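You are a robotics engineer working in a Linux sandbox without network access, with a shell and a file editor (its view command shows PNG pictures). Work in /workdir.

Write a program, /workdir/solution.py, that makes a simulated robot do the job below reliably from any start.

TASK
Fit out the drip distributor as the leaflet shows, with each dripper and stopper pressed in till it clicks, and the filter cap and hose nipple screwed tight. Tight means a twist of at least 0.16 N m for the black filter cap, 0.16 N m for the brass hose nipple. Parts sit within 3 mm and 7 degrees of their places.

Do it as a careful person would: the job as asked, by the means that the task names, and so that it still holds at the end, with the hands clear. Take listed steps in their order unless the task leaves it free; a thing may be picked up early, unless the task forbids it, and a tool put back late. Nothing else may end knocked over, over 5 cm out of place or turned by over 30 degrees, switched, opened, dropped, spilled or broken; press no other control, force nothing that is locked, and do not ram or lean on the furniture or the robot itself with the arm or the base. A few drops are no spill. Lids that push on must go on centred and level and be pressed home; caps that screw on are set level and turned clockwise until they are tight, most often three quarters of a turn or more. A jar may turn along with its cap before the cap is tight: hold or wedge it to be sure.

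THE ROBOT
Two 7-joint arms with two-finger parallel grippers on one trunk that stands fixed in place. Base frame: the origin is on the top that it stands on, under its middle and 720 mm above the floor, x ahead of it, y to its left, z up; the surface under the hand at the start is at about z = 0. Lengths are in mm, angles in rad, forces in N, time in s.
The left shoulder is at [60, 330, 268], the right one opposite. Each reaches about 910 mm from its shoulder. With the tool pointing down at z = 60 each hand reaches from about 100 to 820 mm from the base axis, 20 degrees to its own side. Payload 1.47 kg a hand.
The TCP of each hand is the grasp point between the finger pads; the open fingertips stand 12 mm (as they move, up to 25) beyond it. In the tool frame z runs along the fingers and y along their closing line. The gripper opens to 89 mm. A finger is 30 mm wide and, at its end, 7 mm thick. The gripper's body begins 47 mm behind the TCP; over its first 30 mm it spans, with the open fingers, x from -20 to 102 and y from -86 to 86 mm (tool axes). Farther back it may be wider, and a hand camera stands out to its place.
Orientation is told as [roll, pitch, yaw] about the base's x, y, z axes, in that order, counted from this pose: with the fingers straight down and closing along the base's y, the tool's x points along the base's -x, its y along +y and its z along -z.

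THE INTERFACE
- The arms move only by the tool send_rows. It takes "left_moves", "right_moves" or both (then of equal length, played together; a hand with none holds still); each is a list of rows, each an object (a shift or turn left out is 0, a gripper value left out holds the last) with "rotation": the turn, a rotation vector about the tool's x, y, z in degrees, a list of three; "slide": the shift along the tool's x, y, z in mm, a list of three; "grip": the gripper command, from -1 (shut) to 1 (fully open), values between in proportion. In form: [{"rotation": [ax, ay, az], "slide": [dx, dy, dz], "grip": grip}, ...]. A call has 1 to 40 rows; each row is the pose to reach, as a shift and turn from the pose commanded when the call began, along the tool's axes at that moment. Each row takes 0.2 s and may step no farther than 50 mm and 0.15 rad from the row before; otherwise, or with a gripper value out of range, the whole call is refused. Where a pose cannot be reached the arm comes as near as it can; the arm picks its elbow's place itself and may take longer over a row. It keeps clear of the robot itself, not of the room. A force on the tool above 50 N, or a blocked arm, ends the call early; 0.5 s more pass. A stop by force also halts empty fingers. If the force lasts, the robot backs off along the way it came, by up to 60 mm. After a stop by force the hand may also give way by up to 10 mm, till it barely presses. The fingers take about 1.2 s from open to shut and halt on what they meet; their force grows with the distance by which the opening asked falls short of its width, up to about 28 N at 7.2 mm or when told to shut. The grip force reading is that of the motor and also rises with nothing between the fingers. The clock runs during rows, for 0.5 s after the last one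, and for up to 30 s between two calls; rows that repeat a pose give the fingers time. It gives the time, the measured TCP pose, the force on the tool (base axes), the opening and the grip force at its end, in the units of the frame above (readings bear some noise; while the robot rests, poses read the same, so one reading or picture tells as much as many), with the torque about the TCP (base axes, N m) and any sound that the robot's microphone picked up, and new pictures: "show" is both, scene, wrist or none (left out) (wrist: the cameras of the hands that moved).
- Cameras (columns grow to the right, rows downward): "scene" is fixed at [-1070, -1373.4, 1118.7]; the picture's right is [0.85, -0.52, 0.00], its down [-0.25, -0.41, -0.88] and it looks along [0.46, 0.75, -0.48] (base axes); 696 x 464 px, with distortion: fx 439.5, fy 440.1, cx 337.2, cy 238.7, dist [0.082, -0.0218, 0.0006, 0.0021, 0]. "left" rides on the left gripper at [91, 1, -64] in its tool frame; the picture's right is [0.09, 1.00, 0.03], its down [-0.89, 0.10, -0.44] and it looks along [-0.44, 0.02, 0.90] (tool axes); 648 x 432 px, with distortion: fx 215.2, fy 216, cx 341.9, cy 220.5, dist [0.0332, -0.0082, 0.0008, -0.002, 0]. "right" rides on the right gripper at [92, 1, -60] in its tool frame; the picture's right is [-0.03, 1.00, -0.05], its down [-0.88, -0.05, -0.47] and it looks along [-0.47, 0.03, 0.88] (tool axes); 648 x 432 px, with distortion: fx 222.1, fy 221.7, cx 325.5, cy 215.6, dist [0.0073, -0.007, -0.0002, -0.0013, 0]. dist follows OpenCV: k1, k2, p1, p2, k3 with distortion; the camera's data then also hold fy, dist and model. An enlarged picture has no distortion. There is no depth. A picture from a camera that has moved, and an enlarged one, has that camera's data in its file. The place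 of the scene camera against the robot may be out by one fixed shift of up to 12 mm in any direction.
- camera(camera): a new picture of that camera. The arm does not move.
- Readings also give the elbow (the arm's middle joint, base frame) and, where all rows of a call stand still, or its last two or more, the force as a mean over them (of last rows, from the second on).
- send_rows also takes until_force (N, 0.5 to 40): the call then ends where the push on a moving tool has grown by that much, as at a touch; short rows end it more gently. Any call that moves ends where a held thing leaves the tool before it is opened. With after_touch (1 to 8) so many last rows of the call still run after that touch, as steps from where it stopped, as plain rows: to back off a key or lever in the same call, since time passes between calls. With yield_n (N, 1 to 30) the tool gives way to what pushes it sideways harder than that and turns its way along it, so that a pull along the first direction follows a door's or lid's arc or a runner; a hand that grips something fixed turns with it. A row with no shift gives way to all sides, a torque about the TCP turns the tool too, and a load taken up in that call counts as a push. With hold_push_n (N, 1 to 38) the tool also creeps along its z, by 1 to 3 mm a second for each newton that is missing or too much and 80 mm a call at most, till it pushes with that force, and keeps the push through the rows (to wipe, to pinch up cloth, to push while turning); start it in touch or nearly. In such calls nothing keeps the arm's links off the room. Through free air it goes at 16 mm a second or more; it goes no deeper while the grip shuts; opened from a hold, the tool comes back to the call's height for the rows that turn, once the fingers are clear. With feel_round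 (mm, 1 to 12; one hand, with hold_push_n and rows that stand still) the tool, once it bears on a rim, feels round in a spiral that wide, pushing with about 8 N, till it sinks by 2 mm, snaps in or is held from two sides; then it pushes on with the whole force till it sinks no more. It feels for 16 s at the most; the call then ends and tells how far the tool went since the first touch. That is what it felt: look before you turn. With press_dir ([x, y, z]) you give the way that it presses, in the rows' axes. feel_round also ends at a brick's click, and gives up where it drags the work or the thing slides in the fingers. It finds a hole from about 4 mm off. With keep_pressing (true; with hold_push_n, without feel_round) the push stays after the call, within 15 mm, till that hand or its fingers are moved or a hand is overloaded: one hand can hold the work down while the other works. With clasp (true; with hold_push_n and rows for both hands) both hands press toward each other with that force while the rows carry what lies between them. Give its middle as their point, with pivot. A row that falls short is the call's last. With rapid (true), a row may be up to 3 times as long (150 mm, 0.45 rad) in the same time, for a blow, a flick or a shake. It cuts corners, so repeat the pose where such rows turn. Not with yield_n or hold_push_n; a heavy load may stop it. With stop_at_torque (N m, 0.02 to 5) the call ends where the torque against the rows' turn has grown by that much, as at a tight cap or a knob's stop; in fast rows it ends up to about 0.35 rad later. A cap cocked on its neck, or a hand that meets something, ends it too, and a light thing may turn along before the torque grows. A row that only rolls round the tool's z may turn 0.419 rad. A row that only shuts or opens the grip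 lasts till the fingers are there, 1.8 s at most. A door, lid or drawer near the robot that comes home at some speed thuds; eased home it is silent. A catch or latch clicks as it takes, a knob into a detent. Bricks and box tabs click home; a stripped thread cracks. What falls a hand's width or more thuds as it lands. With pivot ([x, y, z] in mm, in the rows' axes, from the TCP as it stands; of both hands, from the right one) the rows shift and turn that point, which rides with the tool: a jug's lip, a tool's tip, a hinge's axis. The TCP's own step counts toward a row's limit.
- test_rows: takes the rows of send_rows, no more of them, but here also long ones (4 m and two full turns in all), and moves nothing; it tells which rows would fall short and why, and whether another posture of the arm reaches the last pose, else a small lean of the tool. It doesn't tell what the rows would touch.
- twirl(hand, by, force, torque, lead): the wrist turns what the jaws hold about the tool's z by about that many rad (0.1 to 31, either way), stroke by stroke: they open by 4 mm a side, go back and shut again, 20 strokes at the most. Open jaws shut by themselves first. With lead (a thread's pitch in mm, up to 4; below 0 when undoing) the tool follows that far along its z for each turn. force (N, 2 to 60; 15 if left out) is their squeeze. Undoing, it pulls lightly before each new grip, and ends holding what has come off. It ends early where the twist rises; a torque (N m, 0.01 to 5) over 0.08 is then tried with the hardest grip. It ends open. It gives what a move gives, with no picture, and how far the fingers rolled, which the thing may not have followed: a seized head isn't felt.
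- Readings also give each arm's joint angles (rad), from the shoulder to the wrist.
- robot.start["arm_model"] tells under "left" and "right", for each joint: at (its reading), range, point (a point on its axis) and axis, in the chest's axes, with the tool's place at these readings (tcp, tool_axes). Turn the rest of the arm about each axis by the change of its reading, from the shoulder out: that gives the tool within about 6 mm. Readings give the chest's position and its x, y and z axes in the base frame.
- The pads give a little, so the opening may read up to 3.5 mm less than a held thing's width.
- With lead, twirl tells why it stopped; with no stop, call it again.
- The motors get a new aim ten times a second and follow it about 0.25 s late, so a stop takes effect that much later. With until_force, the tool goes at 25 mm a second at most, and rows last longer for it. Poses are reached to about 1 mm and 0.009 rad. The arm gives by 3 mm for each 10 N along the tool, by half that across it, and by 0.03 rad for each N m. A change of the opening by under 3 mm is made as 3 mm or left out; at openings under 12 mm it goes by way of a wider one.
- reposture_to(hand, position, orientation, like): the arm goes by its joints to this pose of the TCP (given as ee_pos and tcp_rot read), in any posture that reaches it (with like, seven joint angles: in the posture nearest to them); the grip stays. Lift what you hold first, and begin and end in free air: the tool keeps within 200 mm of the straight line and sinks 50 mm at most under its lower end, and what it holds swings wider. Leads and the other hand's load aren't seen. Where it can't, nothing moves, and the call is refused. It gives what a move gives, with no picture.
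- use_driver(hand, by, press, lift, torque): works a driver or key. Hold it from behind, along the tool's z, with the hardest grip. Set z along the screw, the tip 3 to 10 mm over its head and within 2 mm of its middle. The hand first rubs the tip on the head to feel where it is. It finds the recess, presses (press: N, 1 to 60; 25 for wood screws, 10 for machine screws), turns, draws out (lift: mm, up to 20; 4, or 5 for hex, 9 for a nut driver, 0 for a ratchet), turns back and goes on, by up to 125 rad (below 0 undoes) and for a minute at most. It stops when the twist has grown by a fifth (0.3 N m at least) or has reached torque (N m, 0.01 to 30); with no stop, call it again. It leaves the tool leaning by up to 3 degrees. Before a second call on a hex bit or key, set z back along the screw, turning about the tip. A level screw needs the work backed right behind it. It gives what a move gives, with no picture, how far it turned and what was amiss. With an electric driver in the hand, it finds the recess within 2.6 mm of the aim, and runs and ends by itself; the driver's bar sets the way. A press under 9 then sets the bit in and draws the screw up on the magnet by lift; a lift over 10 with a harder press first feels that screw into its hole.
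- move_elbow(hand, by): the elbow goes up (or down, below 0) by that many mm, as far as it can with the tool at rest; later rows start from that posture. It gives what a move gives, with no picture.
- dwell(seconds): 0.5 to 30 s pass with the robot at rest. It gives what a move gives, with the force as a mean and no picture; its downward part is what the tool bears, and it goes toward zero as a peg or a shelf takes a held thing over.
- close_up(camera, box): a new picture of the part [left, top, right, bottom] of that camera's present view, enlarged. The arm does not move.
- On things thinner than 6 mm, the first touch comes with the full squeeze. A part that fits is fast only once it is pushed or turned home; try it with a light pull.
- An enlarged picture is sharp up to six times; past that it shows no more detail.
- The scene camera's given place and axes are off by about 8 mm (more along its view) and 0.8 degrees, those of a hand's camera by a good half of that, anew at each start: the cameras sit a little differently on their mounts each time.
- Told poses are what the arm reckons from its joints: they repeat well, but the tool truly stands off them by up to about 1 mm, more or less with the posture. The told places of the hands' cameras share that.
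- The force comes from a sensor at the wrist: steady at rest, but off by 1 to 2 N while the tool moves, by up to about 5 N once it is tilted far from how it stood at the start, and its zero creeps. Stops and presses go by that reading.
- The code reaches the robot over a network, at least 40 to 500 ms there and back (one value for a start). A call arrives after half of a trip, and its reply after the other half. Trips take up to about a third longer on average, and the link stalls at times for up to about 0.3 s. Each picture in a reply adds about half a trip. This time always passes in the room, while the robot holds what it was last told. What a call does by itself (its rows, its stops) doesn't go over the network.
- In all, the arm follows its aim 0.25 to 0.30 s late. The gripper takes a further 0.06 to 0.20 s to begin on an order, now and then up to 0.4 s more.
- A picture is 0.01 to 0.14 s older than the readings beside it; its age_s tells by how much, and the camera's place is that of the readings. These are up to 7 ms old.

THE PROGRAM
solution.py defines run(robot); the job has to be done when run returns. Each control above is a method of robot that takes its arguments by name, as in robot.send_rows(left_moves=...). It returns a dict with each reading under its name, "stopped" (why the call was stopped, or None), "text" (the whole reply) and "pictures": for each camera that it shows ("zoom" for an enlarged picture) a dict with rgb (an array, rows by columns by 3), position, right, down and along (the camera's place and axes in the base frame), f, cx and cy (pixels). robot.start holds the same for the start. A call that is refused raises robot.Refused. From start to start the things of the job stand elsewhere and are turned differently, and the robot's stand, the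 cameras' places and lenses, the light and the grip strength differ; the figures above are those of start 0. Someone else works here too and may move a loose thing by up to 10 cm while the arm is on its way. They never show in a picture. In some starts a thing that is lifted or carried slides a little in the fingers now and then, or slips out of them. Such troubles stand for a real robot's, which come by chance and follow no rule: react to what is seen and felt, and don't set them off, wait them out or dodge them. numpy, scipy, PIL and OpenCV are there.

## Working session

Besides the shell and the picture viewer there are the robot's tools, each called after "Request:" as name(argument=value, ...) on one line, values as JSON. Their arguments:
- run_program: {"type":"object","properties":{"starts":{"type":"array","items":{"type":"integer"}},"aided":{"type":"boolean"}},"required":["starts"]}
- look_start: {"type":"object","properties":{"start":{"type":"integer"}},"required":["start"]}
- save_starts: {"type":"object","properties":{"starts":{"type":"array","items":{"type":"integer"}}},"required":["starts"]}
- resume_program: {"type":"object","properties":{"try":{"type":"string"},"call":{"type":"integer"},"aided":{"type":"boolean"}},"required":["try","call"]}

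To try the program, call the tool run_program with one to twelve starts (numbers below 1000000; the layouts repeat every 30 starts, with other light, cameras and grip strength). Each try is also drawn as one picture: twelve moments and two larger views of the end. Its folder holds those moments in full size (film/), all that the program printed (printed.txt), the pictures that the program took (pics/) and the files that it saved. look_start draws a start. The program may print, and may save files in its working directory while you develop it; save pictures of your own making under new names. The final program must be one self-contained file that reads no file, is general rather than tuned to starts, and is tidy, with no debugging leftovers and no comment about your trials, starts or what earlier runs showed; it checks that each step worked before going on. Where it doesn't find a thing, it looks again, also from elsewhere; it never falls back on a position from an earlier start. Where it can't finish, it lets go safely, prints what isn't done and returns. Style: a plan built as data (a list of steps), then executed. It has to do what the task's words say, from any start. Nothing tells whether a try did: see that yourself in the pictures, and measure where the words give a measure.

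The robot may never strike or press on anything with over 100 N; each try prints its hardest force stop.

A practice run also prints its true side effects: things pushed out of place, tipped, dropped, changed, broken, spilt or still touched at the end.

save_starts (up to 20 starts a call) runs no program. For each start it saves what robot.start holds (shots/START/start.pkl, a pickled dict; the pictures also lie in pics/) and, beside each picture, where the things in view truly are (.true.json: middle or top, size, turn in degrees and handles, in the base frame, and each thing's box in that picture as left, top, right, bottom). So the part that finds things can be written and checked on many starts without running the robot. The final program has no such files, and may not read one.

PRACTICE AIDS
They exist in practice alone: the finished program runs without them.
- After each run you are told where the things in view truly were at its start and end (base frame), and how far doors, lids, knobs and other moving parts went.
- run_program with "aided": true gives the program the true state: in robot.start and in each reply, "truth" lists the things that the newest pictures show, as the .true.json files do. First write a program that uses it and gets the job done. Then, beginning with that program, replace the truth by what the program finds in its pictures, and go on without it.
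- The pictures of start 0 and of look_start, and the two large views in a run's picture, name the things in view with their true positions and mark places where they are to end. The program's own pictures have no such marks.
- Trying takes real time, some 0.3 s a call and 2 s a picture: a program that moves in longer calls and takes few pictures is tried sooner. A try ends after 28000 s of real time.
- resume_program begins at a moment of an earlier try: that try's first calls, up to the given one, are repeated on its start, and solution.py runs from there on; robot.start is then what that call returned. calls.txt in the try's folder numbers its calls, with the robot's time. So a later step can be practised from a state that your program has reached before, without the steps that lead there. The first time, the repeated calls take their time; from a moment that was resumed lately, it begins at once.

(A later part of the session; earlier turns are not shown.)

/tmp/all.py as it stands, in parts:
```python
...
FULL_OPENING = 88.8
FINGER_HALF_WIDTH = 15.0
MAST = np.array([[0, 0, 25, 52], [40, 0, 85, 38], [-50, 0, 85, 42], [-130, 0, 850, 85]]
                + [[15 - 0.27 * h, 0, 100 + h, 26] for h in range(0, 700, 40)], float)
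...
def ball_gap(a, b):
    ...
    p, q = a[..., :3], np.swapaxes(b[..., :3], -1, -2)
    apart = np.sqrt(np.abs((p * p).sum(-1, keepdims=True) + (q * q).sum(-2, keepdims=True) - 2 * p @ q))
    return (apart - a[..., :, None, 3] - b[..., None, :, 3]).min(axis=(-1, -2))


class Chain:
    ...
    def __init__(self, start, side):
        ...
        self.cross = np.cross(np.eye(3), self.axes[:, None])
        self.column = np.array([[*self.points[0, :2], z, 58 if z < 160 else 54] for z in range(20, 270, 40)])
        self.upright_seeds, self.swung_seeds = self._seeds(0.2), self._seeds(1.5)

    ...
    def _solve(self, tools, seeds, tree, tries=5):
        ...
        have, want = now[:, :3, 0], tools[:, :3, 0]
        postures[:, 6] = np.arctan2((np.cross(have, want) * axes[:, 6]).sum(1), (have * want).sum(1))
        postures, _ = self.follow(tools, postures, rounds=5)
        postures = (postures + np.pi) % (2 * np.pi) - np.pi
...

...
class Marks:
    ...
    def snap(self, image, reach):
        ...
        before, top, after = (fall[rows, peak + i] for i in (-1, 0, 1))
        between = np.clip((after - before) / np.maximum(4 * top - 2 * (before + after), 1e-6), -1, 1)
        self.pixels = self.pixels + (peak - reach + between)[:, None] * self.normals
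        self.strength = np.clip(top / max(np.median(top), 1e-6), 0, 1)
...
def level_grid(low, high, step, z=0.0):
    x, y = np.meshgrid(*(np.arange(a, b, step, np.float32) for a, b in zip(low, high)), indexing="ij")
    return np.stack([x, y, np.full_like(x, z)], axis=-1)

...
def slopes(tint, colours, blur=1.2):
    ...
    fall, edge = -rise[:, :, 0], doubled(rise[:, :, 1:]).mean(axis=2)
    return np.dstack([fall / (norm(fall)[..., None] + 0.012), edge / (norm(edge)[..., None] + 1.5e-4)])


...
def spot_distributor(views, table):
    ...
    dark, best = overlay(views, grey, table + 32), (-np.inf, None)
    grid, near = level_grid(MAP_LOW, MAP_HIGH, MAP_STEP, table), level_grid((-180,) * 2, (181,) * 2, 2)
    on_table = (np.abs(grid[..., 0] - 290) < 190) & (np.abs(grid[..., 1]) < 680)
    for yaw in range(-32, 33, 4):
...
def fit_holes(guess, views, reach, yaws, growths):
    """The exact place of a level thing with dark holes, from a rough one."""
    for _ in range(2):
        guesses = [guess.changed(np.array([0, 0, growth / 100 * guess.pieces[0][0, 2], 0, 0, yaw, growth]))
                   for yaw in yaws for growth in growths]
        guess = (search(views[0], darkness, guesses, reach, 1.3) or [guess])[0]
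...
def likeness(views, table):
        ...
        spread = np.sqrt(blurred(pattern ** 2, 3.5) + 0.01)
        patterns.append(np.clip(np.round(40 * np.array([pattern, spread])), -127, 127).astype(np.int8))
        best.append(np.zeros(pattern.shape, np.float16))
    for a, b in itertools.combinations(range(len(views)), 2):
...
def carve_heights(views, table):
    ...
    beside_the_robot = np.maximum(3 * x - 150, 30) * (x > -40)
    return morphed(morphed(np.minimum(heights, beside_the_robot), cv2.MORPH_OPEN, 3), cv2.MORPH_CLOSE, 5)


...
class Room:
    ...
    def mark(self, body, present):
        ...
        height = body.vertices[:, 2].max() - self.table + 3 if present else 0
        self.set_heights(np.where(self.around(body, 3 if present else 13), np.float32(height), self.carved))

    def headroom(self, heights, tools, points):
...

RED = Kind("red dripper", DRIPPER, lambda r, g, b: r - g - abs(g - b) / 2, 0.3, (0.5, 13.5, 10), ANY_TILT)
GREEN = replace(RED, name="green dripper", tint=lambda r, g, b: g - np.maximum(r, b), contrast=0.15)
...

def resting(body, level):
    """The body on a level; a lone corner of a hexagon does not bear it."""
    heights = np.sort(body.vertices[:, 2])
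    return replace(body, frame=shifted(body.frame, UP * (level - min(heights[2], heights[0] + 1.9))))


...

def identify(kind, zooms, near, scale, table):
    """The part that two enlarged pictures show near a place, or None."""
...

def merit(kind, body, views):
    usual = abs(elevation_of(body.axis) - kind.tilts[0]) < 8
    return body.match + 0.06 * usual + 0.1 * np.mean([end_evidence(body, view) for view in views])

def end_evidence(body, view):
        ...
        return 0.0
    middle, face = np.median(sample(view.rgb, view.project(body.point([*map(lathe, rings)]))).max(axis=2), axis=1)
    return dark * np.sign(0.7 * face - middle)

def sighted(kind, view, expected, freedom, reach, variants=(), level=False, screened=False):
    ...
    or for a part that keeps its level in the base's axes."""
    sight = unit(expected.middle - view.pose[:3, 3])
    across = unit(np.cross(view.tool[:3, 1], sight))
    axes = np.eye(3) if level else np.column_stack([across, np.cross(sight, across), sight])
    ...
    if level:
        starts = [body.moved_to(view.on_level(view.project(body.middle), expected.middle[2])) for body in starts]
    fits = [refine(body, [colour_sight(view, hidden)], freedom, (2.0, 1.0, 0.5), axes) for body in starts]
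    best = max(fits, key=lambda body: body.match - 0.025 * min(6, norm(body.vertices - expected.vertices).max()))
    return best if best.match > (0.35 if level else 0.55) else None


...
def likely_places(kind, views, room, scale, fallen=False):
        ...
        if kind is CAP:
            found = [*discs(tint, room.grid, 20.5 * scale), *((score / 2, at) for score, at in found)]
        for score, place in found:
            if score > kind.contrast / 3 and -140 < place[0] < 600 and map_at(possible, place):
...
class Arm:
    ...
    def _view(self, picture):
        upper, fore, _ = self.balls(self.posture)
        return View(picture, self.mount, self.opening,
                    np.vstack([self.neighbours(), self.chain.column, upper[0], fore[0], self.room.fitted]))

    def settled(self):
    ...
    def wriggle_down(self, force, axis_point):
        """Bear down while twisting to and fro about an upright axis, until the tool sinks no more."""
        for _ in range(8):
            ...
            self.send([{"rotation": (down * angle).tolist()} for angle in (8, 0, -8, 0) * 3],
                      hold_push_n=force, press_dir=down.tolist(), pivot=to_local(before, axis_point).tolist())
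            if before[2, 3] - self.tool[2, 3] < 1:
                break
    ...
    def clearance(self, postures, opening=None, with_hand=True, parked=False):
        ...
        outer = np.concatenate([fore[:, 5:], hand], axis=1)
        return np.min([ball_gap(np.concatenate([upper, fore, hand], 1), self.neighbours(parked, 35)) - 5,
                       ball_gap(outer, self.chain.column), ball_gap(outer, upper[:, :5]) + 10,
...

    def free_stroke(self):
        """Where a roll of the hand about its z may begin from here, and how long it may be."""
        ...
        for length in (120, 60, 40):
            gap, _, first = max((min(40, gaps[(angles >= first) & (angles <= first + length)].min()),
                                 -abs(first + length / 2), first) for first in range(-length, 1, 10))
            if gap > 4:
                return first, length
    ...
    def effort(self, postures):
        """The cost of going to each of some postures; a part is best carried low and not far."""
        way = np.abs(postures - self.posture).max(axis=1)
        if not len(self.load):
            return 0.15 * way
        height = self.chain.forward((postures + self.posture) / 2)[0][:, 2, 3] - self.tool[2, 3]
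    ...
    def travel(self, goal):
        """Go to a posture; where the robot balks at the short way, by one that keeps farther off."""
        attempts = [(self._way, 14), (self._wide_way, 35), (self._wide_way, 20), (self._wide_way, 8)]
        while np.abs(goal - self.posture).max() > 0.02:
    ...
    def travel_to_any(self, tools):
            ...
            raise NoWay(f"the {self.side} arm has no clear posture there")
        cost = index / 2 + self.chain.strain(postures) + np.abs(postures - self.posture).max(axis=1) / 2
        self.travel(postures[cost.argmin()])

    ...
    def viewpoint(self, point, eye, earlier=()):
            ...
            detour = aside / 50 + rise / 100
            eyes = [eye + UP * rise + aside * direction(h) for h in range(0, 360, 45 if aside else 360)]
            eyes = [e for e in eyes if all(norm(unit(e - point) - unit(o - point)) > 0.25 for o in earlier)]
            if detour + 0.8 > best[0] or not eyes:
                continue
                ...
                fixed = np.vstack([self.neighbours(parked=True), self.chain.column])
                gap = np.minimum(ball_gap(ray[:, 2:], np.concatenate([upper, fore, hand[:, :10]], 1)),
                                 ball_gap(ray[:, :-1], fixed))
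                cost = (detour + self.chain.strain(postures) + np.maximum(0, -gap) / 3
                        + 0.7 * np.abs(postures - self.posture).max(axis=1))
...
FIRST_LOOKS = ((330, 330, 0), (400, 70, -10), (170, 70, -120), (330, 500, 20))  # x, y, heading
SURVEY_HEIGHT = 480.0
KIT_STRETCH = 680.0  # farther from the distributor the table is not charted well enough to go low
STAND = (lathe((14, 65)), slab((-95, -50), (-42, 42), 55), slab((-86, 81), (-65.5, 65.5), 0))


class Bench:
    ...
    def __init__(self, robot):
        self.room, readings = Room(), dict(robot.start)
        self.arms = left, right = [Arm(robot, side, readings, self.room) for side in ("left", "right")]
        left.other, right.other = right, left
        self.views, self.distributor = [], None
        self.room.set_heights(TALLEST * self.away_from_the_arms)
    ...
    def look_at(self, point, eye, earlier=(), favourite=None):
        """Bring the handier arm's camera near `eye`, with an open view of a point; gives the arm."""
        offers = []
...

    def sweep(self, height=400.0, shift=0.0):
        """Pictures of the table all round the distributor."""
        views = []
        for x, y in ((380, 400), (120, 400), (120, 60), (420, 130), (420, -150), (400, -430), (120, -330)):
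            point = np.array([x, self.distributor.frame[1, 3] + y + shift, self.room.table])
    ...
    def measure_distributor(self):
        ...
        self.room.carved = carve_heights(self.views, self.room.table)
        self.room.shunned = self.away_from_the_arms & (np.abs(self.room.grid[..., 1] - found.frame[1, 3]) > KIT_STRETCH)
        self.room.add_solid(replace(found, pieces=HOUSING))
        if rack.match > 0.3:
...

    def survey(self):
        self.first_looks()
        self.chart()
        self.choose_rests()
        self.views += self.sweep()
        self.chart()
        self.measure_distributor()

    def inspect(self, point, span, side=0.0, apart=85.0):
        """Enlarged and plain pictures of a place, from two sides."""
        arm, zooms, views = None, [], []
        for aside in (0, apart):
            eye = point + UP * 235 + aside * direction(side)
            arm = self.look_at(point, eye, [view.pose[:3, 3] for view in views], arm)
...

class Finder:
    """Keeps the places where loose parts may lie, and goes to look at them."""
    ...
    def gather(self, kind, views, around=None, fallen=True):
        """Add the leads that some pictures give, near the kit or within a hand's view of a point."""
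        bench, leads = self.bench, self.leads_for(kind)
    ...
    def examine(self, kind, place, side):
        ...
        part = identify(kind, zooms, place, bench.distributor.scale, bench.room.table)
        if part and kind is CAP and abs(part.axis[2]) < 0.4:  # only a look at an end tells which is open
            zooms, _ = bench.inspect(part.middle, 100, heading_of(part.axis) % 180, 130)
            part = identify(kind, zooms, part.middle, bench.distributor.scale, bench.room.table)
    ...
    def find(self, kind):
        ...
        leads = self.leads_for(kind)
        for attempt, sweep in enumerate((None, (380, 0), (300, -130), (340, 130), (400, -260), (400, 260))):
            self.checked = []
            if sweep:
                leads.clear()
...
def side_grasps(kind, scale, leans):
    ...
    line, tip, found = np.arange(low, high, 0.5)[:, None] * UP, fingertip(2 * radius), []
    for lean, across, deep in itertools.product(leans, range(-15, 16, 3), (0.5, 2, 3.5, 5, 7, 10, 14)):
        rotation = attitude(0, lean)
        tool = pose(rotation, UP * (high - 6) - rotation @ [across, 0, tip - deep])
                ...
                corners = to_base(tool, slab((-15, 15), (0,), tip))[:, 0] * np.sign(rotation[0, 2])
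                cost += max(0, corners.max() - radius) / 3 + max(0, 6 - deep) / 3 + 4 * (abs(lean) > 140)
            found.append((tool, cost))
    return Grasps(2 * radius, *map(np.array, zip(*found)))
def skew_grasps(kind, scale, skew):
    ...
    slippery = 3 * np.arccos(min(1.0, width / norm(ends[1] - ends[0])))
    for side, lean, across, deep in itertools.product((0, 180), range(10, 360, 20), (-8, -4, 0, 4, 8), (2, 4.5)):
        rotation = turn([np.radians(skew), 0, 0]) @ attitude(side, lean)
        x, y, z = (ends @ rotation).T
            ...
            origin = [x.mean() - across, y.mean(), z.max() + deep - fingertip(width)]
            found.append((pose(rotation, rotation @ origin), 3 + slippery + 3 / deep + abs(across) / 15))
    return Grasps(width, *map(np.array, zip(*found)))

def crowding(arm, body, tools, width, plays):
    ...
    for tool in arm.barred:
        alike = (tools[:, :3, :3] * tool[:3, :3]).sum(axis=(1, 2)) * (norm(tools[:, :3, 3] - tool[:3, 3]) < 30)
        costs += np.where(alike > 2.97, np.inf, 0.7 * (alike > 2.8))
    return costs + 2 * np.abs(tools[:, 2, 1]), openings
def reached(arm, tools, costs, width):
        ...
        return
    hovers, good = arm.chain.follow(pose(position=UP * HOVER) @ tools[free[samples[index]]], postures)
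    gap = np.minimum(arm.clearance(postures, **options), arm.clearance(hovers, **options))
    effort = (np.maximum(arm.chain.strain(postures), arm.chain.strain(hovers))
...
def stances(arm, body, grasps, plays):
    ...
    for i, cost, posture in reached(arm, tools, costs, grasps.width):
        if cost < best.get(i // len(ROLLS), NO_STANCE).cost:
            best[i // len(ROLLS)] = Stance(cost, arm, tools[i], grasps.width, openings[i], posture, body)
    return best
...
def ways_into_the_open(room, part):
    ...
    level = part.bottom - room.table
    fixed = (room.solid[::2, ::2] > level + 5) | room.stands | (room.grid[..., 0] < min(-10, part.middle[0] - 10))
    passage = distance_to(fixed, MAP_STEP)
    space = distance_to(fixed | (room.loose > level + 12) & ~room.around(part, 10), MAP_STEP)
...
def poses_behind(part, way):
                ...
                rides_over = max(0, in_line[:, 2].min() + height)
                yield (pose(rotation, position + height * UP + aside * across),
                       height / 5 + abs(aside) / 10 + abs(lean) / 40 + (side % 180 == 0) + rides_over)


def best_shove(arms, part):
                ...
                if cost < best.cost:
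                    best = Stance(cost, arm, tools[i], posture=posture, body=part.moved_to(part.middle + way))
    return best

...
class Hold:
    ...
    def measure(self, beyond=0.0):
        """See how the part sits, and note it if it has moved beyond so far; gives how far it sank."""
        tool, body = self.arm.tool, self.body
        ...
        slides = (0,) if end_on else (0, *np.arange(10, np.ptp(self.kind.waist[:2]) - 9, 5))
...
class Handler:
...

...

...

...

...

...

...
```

```bash
cd /workdir && cat dev/sub.py && cat > dev/tidy1.py <<'E'
exec(open('dev/sub.py').read())
sub('10','FINGER_HALF_WIDTH = 15.0\n','')
sub('10','''    apart = np.sqrt(np.abs((p * p).sum(-1, keepdims=True) + (q * q).sum(-2, keepdims=True) - 2 * p @ q))
    return (apart - a''','''    squares = (p * p).sum(-1, keepdims=True) + (q * q).sum(-2, keepdims=True) - 2 * p @ q
    return (np.sqrt(np.abs(squares)) - a''')
sub('10','''58 if z < 160 else 54] for z in range(20, 270, 40)])''','''58 if z < 160 else 54]
                                for z in range(20, 270, 40)])''')
sub('10','''np.arctan2((np.cross(have, want) * axes[:, 6]).sum(1), (have * want).sum(1))''','''np.arctan2((np.cross(have, want) * axes[:, 6]).sum(1),
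                                    (have * want).sum(1))''')
sub('25','''        between = np.clip((after - before) / np.maximum(4 * top - 2 * (before + after), 1e-6), -1, 1)
''','''        bend = np.maximum(4 * top - 2 * (before + after), 1e-6)
        between = np.clip((after - before) / bend, -1, 1)
''')
sub('25','''    x, y = np.meshgrid(*(np.arange(a, b, step, np.float32) for a, b in zip(low, high)), indexing="ij")
''','''    steps = (np.arange(a, b, step, np.float32) for a, b in zip(low, high))
    x, y = np.meshgrid(*steps, indexing="ij")
''')
sub('27','''    return np.dstack([fall / (norm(fall)[..., None] + 0.012), edge / (norm(edge)[..., None] + 1.5e-4)])''','''    return np.dstack([fall / (norm(fall)[..., None] + 0.012),
                      edge / (norm(edge)[..., None] + 1.5e-4)])''')
sub('27','''    grid, near = level_grid(MAP_LOW, MAP_HIGH, MAP_STEP, table), level_grid((-180,) * 2, (181,) * 2, 2)
''','''    grid = level_grid(MAP_LOW, MAP_HIGH, MAP_STEP, table)
    near = level_grid((-180, -180), (181, 181), MAP_STEP)
''')
sub('27','''        guesses = [guess.changed(np.array([0, 0, growth / 100 * guess.pieces[0][0, 2], 0, 0, yaw, growth]))
''','''        guesses = [guess.changed(np.array([0, 0, growth / 100 * height, 0, 0, yaw, growth]))
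''')
sub('27','''from a rough one."""
''','''from a rough one."""
    height = guess.pieces[0][0, 2]
''')
sub('30','''        patterns.append(np.clip(np.round(40 * np.array([pattern, spread])), -127, 127).astype(np.int8))
''','''        both = np.round(40 * np.array([pattern, spread]))
        patterns.append(np.clip(both, -127, 127).astype(np.int8))
''')
sub('30','''    return morphed(morphed(np.minimum(heights, beside_the_robot), cv2.MORPH_OPEN, 3), cv2.MORPH_CLOSE, 5)
''','''    heights = morphed(np.minimum(heights, beside_the_robot), cv2.MORPH_OPEN, 3)
    return morphed(heights, cv2.MORPH_CLOSE, 5)
''')
sub('35','''        self.set_heights(np.where(self.around(body, 3 if present else 13), np.float32(height), self.carved))
''','''        cells = self.around(body, 3 if present else 13)
        self.set_heights(np.where(cells, np.float32(height), self.carved))
''')
cut('40','RED = Kind(','def resting(','''RED = Kind("red dripper", DRIPPER, tint=lambda r, g, b: r - g - abs(g - b) / 2, contrast=0.3,
           waist=(0.5, 13.5, 10), tilts=ANY_TILT)
GREEN = replace(RED, name="green dripper", tint=lambda r, g, b: g - np.maximum(r, b), contrast=0.15)
BLUE = replace(RED, name="blue dripper", tint=lambda r, g, b: b - (r + g) / 2)
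WHITE = Kind("white stopper", (lathe((0, 8), (13, 8), (14, 7)), STEM),
             tint=lambda r, g, b: b - gaudy(r, g), contrast=0.16,
             waist=(0.3, 13.5, 8), tilts=ANY_TILT)
NIPPLE = Kind("hose nipple",
              (lathe((0, 14), (13, 14), sides=6), lathe((-12, 6.9), (-10.8, 8), (0, 8)),
               lathe((13, 8), (31.2, 8), (33, 6.7))),
              tint=lambda r, g, b: g - b, contrast=0.15,
              waist=(0, 13, 14), tilts=(0, 30, -20, 90, -90))
FILTER = Kind("mesh filter", (lathe((-34.5, 11), (-33.5, 12.1), (18.5, 12.1), (19.5, 11)),),
              tint=lambda r, g, b: b + 3 * np.maximum(g - b, 0) - 3 * gaudy(r, g), contrast=0.15,
              waist=(-30, 18.5, 12), tilts=(90, 0, 20, 65))
CAP = Kind("filter cap", (lathe((-12, 20.7), (-9.7, 21.4), (24.4, 21.4), (26.3, 19.8)), MOUTH),
           tint=lambda r, g, b: b - 1.4 * r - gaudy(r, g), contrast=0.07,
           waist=(-10, 24, 21.5), tilts=(90, 0, -90, 70, -70, 22, -22))


''')
sub('40','''    return replace(body, frame=shifted(body.frame, UP * (level - min(heights[2], heights[0] + 1.9))))
''','''    lowest = min(heights[2], heights[0] + 1.9)
    return replace(body, frame=shifted(body.frame, UP * (level - lowest)))
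''')
cut('40','def identify(','def merit(','''def candidates(kind, zooms, near, scale):
    """Rough places of a part on which two enlarged pictures agree; the likeliest first."""
    first, second = zooms
    steps = [360 if abs(tilt) == 90 else 30 if abs(tilt) > 60 else 15 for tilt in kind.tilts]
    guesses = [kind.placed(near, direction(heading, tilt), scale)
               for tilt, step in zip(kind.tilts, steps) for heading in range(0, 360, step)]
    guesses, paired = search(first, kind.tint, guesses, 22, 0.9), []
    for one in sorted(guesses, key=lambda body: -merit(kind, body, [first]))[:10]:
        for two in search(second, kind.tint, [one], 14, 0.9):
            rays = [view.bearings(view.project(body.middle[None]))
                    for view, body in zip(zooms, (one, two))]
            (middle,), (miss,) = crossing(first, rays[0], second, rays[1])
            match = one.match + two.match - 10 * abs(miss)
            paired.append(replace(one.moved_to(middle), match=match))
    return sorted(paired, key=lambda body: -merit(kind, body, zooms))


def identify(kind, zooms, near, scale, table):
    """The part that two enlarged pictures show near a place, or None."""
    sights, fits = [colour_sight(view, ~unhidden(view)) for view in zooms], []
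    for body in candidates(kind, zooms, near, scale)[:4]:
        body = refine(body, sights, (4, 4, 4, 15, 15, 15, 0))
        height = body.middle[2] - resting(body, table).middle[2]
        tilt = 90 * round(elevation_of(body.axis) / 90)
        square = abs(elevation_of(body.axis) - tilt) < 8 and height < 7
        needed = 0.77 if not square else 0.68 if tilt == kind.tilts[0] else 0.73
        distinct = max(stands_out(kind, body, view) for view in zooms) > kind.contrast
        if body.match > needed and -8 < height < 60 and distinct:
            if square:
                axis = direction(heading_of(body.axis), tilt)
                body = kind.placed(body.middle, axis, scale, body.match)
            if square or height < 2:
                on_table = refine(resting(body, table), sights[:1], (3, 3, 0, 0, 0, 3, 0))
                body = replace(on_table, match=body.match)
            fits.append(body)
    return max(fits, key=lambda body: merit(kind, body, zooms), default=None)


''')
sub('40','''def merit(kind, body, views):
''','''def merit(kind, body, views):
    """How likely a fit is, by its outline, its way of lying and the look of its ends."""
''')
sub('40','''    middle, face = np.median(sample(view.rgb, view.project(body.point([*map(lathe, rings)]))).max(axis=2), axis=1)
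''','''    colours = sample(view.rgb, view.project(body.point([*map(lathe, rings)])))
    middle, face = np.median(colours.max(axis=2), axis=1)
''')
cut('40','    sight = unit(expected.middle','    across = unit(np.cross(view.tool','''    def worth(body):
        return body.match - 0.025 * min(6, norm(body.vertices - expected.vertices).max())

    sight = unit(expected.middle - view.pose[:3, 3])
''')
cut('40','        starts = [body.moved_to(view.on_level','    return best if best.match','''        starts = [body.moved_to(view.on_level(view.project(body.middle), expected.middle[2]))
                  for body in starts]
    sights = [colour_sight(view, hidden)]
    best = max((refine(body, sights, freedom, (2.0, 1.0, 0.5), axes) for body in starts), key=worth)
''')
sub('40','''            found = [*discs(tint, room.grid, 20.5 * scale), *((score / 2, at) for score, at in found)]
''','''            halved = [(score / 2, place) for score, place in found]
            found = [*discs(tint, room.grid, 20.5 * scale), *halved]
''')
sub('50','''        return View(picture, self.mount, self.opening,
                    np.vstack([self.neighbours(), self.chain.column, upper[0], fore[0], self.room.fitted]))
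''','''        in_the_way = [self.neighbours(), self.chain.column, upper[0], fore[0], self.room.fitted]
        return View(picture, self.mount, self.opening, np.vstack(in_the_way))
''')
sub('50','''"""Bear down while twisting to and fro about an upright axis, until the tool sinks no more."""''','''"""Bear down and twist to and fro about an upright axis, until the tool sinks no more."""''')
sub('50','''                      hold_push_n=force, press_dir=down.tolist(), pivot=to_local(before, axis_point).tolist())''','''                      hold_push_n=force, press_dir=down.tolist(),
                      pivot=to_local(before, axis_point).tolist())''')
cut('50','        return np.min([ball_gap(np.concatenate([upper, fore, hand], 1)','    def free_stroke','''        whole = np.concatenate([upper, fore, hand], axis=1)
        over_the_table = whole if with_hand else np.concatenate([upper, fore], axis=1)
        return np.min([ball_gap(whole, self.neighbours(parked, 35)) - 5,
                       ball_gap(outer, self.chain.column), ball_gap(outer, upper[:, :5]) + 10,
                       self.room.ball_gap(over_the_table)], axis=0)

''')
sub('50','''            gap, _, first = max((min(40, gaps[(angles >= first) & (angles <= first + length)].min()),
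                                 -abs(first + length / 2), first) for first in range(-length, 1, 10))
''','''            least = {first: gaps[(angles >= first) & (angles <= first + length)].min()
                     for first in range(-length, 1, 10)}
            gap, _, first = max((min(40, gap), -abs(first + length / 2), first)
                                for first, gap in least.items())
''')
sub('50','''"""Go to a posture; where the robot balks at the short way, by one that keeps farther off."""
        attempts = [(self._way, 14), (self._wide_way, 35), (self._wide_way, 20), (self._wide_way, 8)]''','''"""Go to a posture; where the robot balks at the short way, by a wider one."""
        attempts = [(self._way, 14)] + [(self._wide_way, margin) for margin in (35, 20, 8)]''')
sub('50','''        cost = index / 2 + self.chain.strain(postures) + np.abs(postures - self.posture).max(axis=1) / 2
''','''        way = np.abs(postures - self.posture).max(axis=1)
        cost = index / 2 + self.chain.strain(postures) + way / 2
''')
sub('50','''            eyes = [eye + UP * rise + aside * direction(h) for h in range(0, 360, 45 if aside else 360)]
            eyes = [e for e in eyes if all(norm(unit(e - point) - unit(o - point)) > 0.25 for o in earlier)]
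''','''            eyes = [eye + UP * rise + aside * direction(heading)
                    for heading in range(0, 360, 45 if aside else 360)]
            eyes = [new for new in eyes
                    if all(norm(unit(new - point) - unit(old - point)) > 0.25 for old in earlier)]
''')
sub('50','''                gap = np.minimum(ball_gap(ray[:, 2:], np.concatenate([upper, fore, hand[:, :10]], 1)),
                                 ball_gap(ray[:, :-1], fixed))
''','''                own = np.concatenate([upper, fore, hand[:, :10]], axis=1)
                gap = np.minimum(ball_gap(ray[:, 2:], own), ball_gap(ray[:, :-1], fixed))
''')
sub('60','''        self.arms = left, right = [Arm(robot, side, readings, self.room) for side in ("left", "right")]
        left.other, right.other = right, left
''','''        left, right = (Arm(robot, side, readings, self.room) for side in ("left", "right"))
        self.arms, left.other, right.other = [left, right], right, left
''')
sub('60','''"""Bring the handier arm's camera near `eye`, with an open view of a point; gives the arm."""''','''"""Bring the handier camera near `eye`, with an open view of a point; gives its arm."""''')
sub('60','''SURVEY_HEIGHT = 480.0
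''','''SURVEY_HEIGHT = 480.0
SWEEP_STOPS = ((380, 400), (120, 400), (120, 60), (420, 130), (420, -150), (400, -430), (120, -330))
SWEEPS = ((400, 0), (380, 0), (300, -130), (340, 130), (400, -260), (400, 260))  # height, shift
''')
sub('60','''    def sweep(self, height=400.0, shift=0.0):''','''    def sweep(self, height, shift):''')
sub('60','''in ((380, 400), (120, 400), (120, 60), (420, 130), (420, -150), (400, -430), (120, -330)):''','in SWEEP_STOPS:')
sub('60','''        self.room.shunned = self.away_from_the_arms & (np.abs(self.room.grid[..., 1] - found.frame[1, 3]) > KIT_STRETCH)
''','''        far = np.abs(self.room.grid[..., 1] - found.frame[1, 3]) > KIT_STRETCH
        self.room.shunned = self.away_from_the_arms & far
''')
cut('60','    def survey(self):','    def inspect(','''    def survey(self):
        """Map the table and measure the distributor; look again from elsewhere if need be."""
        self.first_looks()
        self.chart()
        for sweep in SWEEPS[::2]:
            self.choose_rests()
            self.views += self.sweep(*sweep)
            self.chart()
            with suppress(Trouble):
                return self.measure_distributor()
        raise Failure("the distributor was not found")

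''')
sub('65','class Finder:','# ---------------------------------------------------------------- finding parts\n\nclass Finder:')
sub('65','''"""Add the leads that some pictures give, near the kit or within a hand's view of a point."""''','''"""Add the leads that some pictures give, near the kit or else round a point."""''')
sub('65','''        if part and kind is CAP and abs(part.axis[2]) < 0.4:  # only a look at an end tells which is open
''','''        if part and kind is CAP and abs(part.axis[2]) < 0.4:  # look which of its ends is open
''')
sub('65','''        for attempt, sweep in enumerate((None, (380, 0), (300, -130), (340, 130), (400, -260), (400, 260))):
            self.checked = []
            if sweep:''','''        for attempt, sweep in enumerate(SWEEPS):
            self.checked = []
            if attempt:''')
sub('70','''    for lean, across, deep in itertools.product(leans, range(-15, 16, 3), (0.5, 2, 3.5, 5, 7, 10, 14)):
''','''    depths = 0.5, 2, 3.5, 5, 7, 10, 14
    for lean, across, deep in itertools.product(leans, range(-15, 16, 3), depths):
''')
sub('70','''                cost += max(0, corners.max() - radius) / 3 + max(0, 6 - deep) / 3 + 4 * (abs(lean) > 140)
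''','''                overhang = max(0, corners.max() - radius)
                cost += overhang / 3 + max(0, 6 - deep) / 3 + 4 * (abs(lean) > 140)
''')
sub('70','''itertools.product((0, 180), range(10, 360, 20), (-8, -4, 0, 4, 8), (2, 4.5)):''','''itertools.product((0, 180), range(10, 360, 20),
                                                      range(-8, 9, 4), (2, 4.5)):''')
sub('70','''            found.append((pose(rotation, rotation @ origin), 3 + slippery + 3 / deep + abs(across) / 15))
''','''            cost = 3 + slippery + 3 / deep + abs(across) / 15
            found.append((pose(rotation, rotation @ origin), cost))
''')
sub('70','''        alike = (tools[:, :3, :3] * tool[:3, :3]).sum(axis=(1, 2)) * (norm(tools[:, :3, 3] - tool[:3, 3]) < 30)
''','''        near = norm(tools[:, :3, 3] - tool[:3, 3]) < 30
        alike = (tools[:, :3, :3] * tool[:3, :3]).sum(axis=(1, 2)) * near
''')
sub('70','''    hovers, good = arm.chain.follow(pose(position=UP * HOVER) @ tools[free[samples[index]]], postures)
''','''    above = pose(position=UP * HOVER) @ tools[free[samples[index]]]
    hovers, good = arm.chain.follow(above, postures)
''')
sub('70','''        if cost < best.get(i // len(ROLLS), NO_STANCE).cost:
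            best[i // len(ROLLS)] = Stance(''','''        grasp = i // len(ROLLS)
        if cost < best.get(grasp, NO_STANCE).cost:
            best[grasp] = Stance(''')
sub('70','''    fixed = (room.solid[::2, ::2] > level + 5) | room.stands | (room.grid[..., 0] < min(-10, part.middle[0] - 10))
''','''    behind = room.grid[..., 0] < min(-10, part.middle[0] - 10)
    fixed = (room.solid[::2, ::2] > level + 5) | room.stands | behind
''')
sub('70','''                yield (pose(rotation, position + height * UP + aside * across),
                       height / 5 + abs(aside) / 10 + abs(lean) / 40 + (side % 180 == 0) + rides_over)
''','''                cost = height / 5 + abs(aside) / 10 + abs(lean) / 40 + (side % 180 == 0)
                yield pose(rotation, position + height * UP + aside * across), cost + rides_over
''')
sub('70','''                    best = Stance(cost, arm, tools[i], posture=posture, body=part.moved_to(part.middle + way))
''','''                    moved = part.moved_to(part.middle + way)
                    best = Stance(cost, arm, tools[i], posture=posture, body=moved)
''')
sub('80','''"""See how the part sits, and note it if it has moved beyond so far; gives how far it sank."""''','''"""See how the part sits, and note a move of more than `beyond`; gives how far it sank."""''')
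cut('80','        variants = [body.changed(','            self.part = replace(seen','''        pitches = np.arange(-21, 22, 6)[:, None] * tool[:3, 1]
        variants = [body.changed(np.array([0, 0, -slide, *pitch * (1 + slide / 20), 0]))
                    for slide in slides for pitch in pitches]
        seen = sighted(self.kind, view, body, (1.2, 0.5, 0.15, 0.4, 3, 0.4, 0), 9, variants)
        between_the_pads = seen and abs(to_local(tool, seen.middle)[1]) < 2
        if between_the_pads and norm(seen.vertices - body.vertices).max() > beyond:
''')
sub('80','''        if seen is None or norm(seen.middle - part.middle) > 7 or stands_out(kind, seen, view) < kind.contrast / 3:
''','''        in_place = seen and norm(seen.middle - part.middle) < 7
        if not in_place or stands_out(kind, seen, view) < kind.contrast / 3:
''')
sub('80','''kind.waist[2]] for z in (kind.foot + 6, kind.head - 6)])''','''kind.waist[2]]
                             for z in (kind.foot + 6, kind.head - 6)])''')
sub('80','''        seen = refine(bore, [(view, -blurred(brightness(view), 1.0), hidden > 0)], (1, 1, 0.7, 0, 0, 0, 0))
''','''        sight = view, -blurred(brightness(view), 1.0), hidden > 0
        seen = refine(bore, [sight], (1, 1, 0.7, 0, 0, 0, 0))
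''')
sub('80','''"""Find a part and stand it in its seat; a hand still holds it, unless it was found there."""''','''"""Find a part and stand it in its seat; a hand then holds it, unless it stood there."""''')
sub('90','''        return Body(kind.pieces, pose(position=self.bench.distributor.point([seat.x, seat.y, seat.top])), self.scale)
''','''        """The part as it stands once it is fitted."""
        rim = self.bench.distributor.point([seat.x, seat.y, seat.top])
        return Body(kind.pieces, pose(position=rim), self.scale)
''')
sub('90','''        tools = [pose(attitude(0, lean), UP * tips_at * self.scale - attitude(0, lean)[:, 2] * fingertip(width))
                 for lean in leans]
''','''        tips, to_tcp = UP * tips_at * self.scale, pose(position=(0, 0, -fingertip(width)))
        tools = [pose(attitude(0, lean), tips) @ to_tcp for lean in leans]
''')
sub('90','''"""Touch a seated part's top with shut fingers; gives the arm and how much too high it is."""''','''"""Touch a seated part's top with shut fingers; gives the arm and the excess height."""''')
sub('90','''"""Turn the part between the fingers clockwise, stroke by stroke, until the twist is felt."""''','''"""Turn the straddled part clockwise, stroke by stroke; tells whether it came tight."""''')
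sub('90','''    def press_in(self, kind, seat, goal):
''','''    def press_in(self, kind, seat, goal):
        """Press a part into its port till it clicks: in the grip, else with the fingertips."""
''')
sub('90','''    def slide_in(self, kind, seat, goal):
''','''    def slide_in(self, kind, seat, goal):
        """Put a part into its well, and feel that it has gone right down."""
''')
sub('90','''    def tighten(self, kind, goal):
''','''    def tighten(self, kind, goal):
        """Turn a seated part until it is both tight and right down."""
''')
sub('90','''    def screw_on(self, kind, seat, goal):
''','''    def screw_on(self, kind, seat, goal):
        """Set a part level on its thread and screw it tight."""
''')
sub('90','''    def carry_out(self, step):
''','''    def carry_out(self, step):
        """Do one step, again after a mishap; from then on its part is kept clear of."""
''')
sub('90','from then on its part is kept clear of.','later moves keep clear of its part.')
E
python dev/tidy1.py; awk 'length>100{printf "%s:%d:%d\n", FILENAME,FNR,length}' src/*.py; cat src/*.py > /tmp/all.py; python -m py_compile /tmp/all.py; wc /tmp/all.py; cat dev/t29.py
```

```text
def sub(f,a,b,c=1):
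    f='/workdir/src/'+f if not f.startswith('dev') else '/workdir/'+f
    import glob
    f=glob.glob(f+'*')[0]
    s=open(f).read(); assert a in s,(f,a); open(f,'w').write(s.replace(a,b,c))
def cut(f,a,b,new):
    import glob
    f=glob.glob('/workdir/src/'+f+'*')[0]; s=open(f).read(); i=s.index(a); j=s.index(b,i+1) if b else len(s)
    open(f,'w').write(s[:i]+new+s[j:])
  2406  13391 114533 /tmp/all.py
exec(open('/workdir/dev/off.py').read())
ims=[]
for a in sys.argv[1:]:
    n,i=a.split(':'); name,Z,near,sc,tb=pk(f'*t{n}',f'k{int(i):03d}_id'); k=next(k for k in KINDS.values() if k.name==name)
    F=[]; rf=S.refine
    def r(*a,**kw): b=rf(*a,**kw); F.append(b); return b
    S.refine=r; res=S.identify(k,Z,near,sc,tb); S.refine=rf
    print(a,name,near,res and res.middle)
    for b in F: print('  ',b.middle,round(heading_of(b.axis)),round(elevation_of(b.axis)),round(b.match,2),[round(stands_out(k,b,v),2) for v in Z])
    for v in Z:
        im=over(v,*F[:1]); im[~unhidden(v)]//=2; ims.append(cv2.resize(im,(480,320)))
ims+=[ims[0]*0]*(-len(ims)%4)
cv2.imwrite('view/a.jpg',np.vstack([np.hstack(ims[i:i+4]) for i in range(0,len(ims),4)]))
```

```bash
cd /workdir && grep -h 'twirl.*torque' runs/049*/log.txt | cut -c1-130; cat src/*.py > solution.py; python -m py_compile solution.py; grep -n 'print\|open(' solution.py
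```

```text
357   twirl [173.6 503.1  69.8] 136 16 23.7 [-0.6  0.3  0.3] -0.14 stopped in row 6 (left hand): the torque grew by the amount ask
358   twirl [173.6 503.1  69.8] 135 7 24.0 [0.  0.4 0.2] -0.06 stopped in row 2 (left hand): the torque grew by the amount asked; 
741   twirl [221.4 474.8  87.2] -65 16 41.6 [-0.5 -0.2  0. ] -0.31 stopped in row 16 (left hand): the torque grew by the amount as
359   twirl [221.1 463.   65.9] -80 16 27.3 [-0.9  0.2  0. ] -0.11 stopped in row 10 (left hand): the torque grew by the amount as
360   twirl [221.2 462.9  65.9] -81 7 27.3 [-0.6  0.4  0.1] -0.2 stopped in row 3 (left hand): the torque grew by the amount asked
606   twirl [265.5 429.6  83.1] 44 16 41.3 [-0.5 -0.7  1.2] -0.29 stopped in row 11 (left hand): the torque grew by the amount ask
346   twirl [167.5 524.6  64.3] 58 16 22.8 [-0.5  1.  -0.3] -0.16 stopped in row 15 (left hand): the torque grew by the amount ask
347   twirl [167.6 524.7  64.3] 57 7 22.8 [-0.5  1.  -0.4] -0.1 stopped in row 2 (left hand): the torque grew by the amount asked;
624   twirl [214.7 499.1  79.7] 16 16 39.4 [-0.6 -0.1  0.1] -0.29 stopped in row 9 (left hand): the torque grew by the amount aske
396   twirl [ 200.  -143.2   71.7] 21 16 23.3 [ 0.   0.2 -0.4] -0.11 stopped in row 3 (left hand): the torque grew by the amount a
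397   twirl [ 200.1 -143.2   71.7] 21 7 23.3 [ 0.5  0.4 -0.4] -0.13 stopped in row 2 (left hand): the torque grew by the amount as
679   twirl [ 246.9 -171.8   88.9] 12 16 40.7 [ 0.8  0.  -0.2] -0.29 stopped in row 3 (left hand): the torque grew by the amount a
332   twirl [ 200.7 -149.3   66.9] -75 16 22.8 [0.2 0.8 0.3] -0.3 stopped in row 14 (left hand): the torque grew by the amount ask
598   twirl [ 243.7 -181.5   85.3] -12 16 40.0 [-0.8  0.7  0.2] -0.25 stopped in row 7 (left hand): the torque grew by the amount 
322   twirl [278.5 530.6  68.2] 119 16 24.9 [-0.2 -0.2 -0.3] -0.32 stopped in row 7 (left hand): the torque grew by the amount ask
578   twirl [321.6 491.7  86.1] 148 16 43.7 [ 0.4 -1.2 -0.1] -0.26 stopped in row 6 (left hand): the torque grew by the amount ask
324   twirl [263.7 575.1  65.1] -21 16 23.0 [ 0.  -0.2 -0.5] -0.28 stopped in row 14 (left hand): the torque grew by the amount as
546   twirl [305.7 540.5  81.2] -25 16 40.3 [0.2 0.9 0.3] -0.24 stopped in row 6 (left hand): the torque grew by the amount asked;
545   twirl [ 232.4 -189.1   72.8] -68 16 26.0 [ 0.  -0.3  0.1] -0.21 stopped in row 12 (left hand): the torque grew by the amount
860   twirl [ 284.4 -219.1   92.3] -50 16 46.4 [ 1.3 -1.4  0.3] -0.24 stopped in row 12 (left hand): the torque grew by the amount
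392   twirl [243.3 -71.3  63.6] -38 16 22.9 [ 0.8  1.1 -0.3] -0.3 stopped in row 11 (left hand): the torque grew by the amount ask
670   twirl [289.4 -96.5  80.9] -48 16 40.0 [ 1.2  0.1 -0.2] -0.21 stopped in row 9 (left hand): the torque grew by the amount ask
863:def footprint(points, step):
897:            cells = footprint(points, 1)
932:        return distance_to(footprint(body.vertices, MAP_STEP), MAP_STEP) < margin
1524:            self.room.stands |= footprint(arm.base + np.vstack(STAND), MAP_STEP)
1856:def ways_into_the_open(room, part):
1896:    ways = sorted(ways_into_the_open(room, part), key=lambda way: way[0])
2398:        print(f"Stopped: {reason}. Not done: {', '.join(map(str, undone))}.")
2403:        print("The drip distributor is fitted out.")
```

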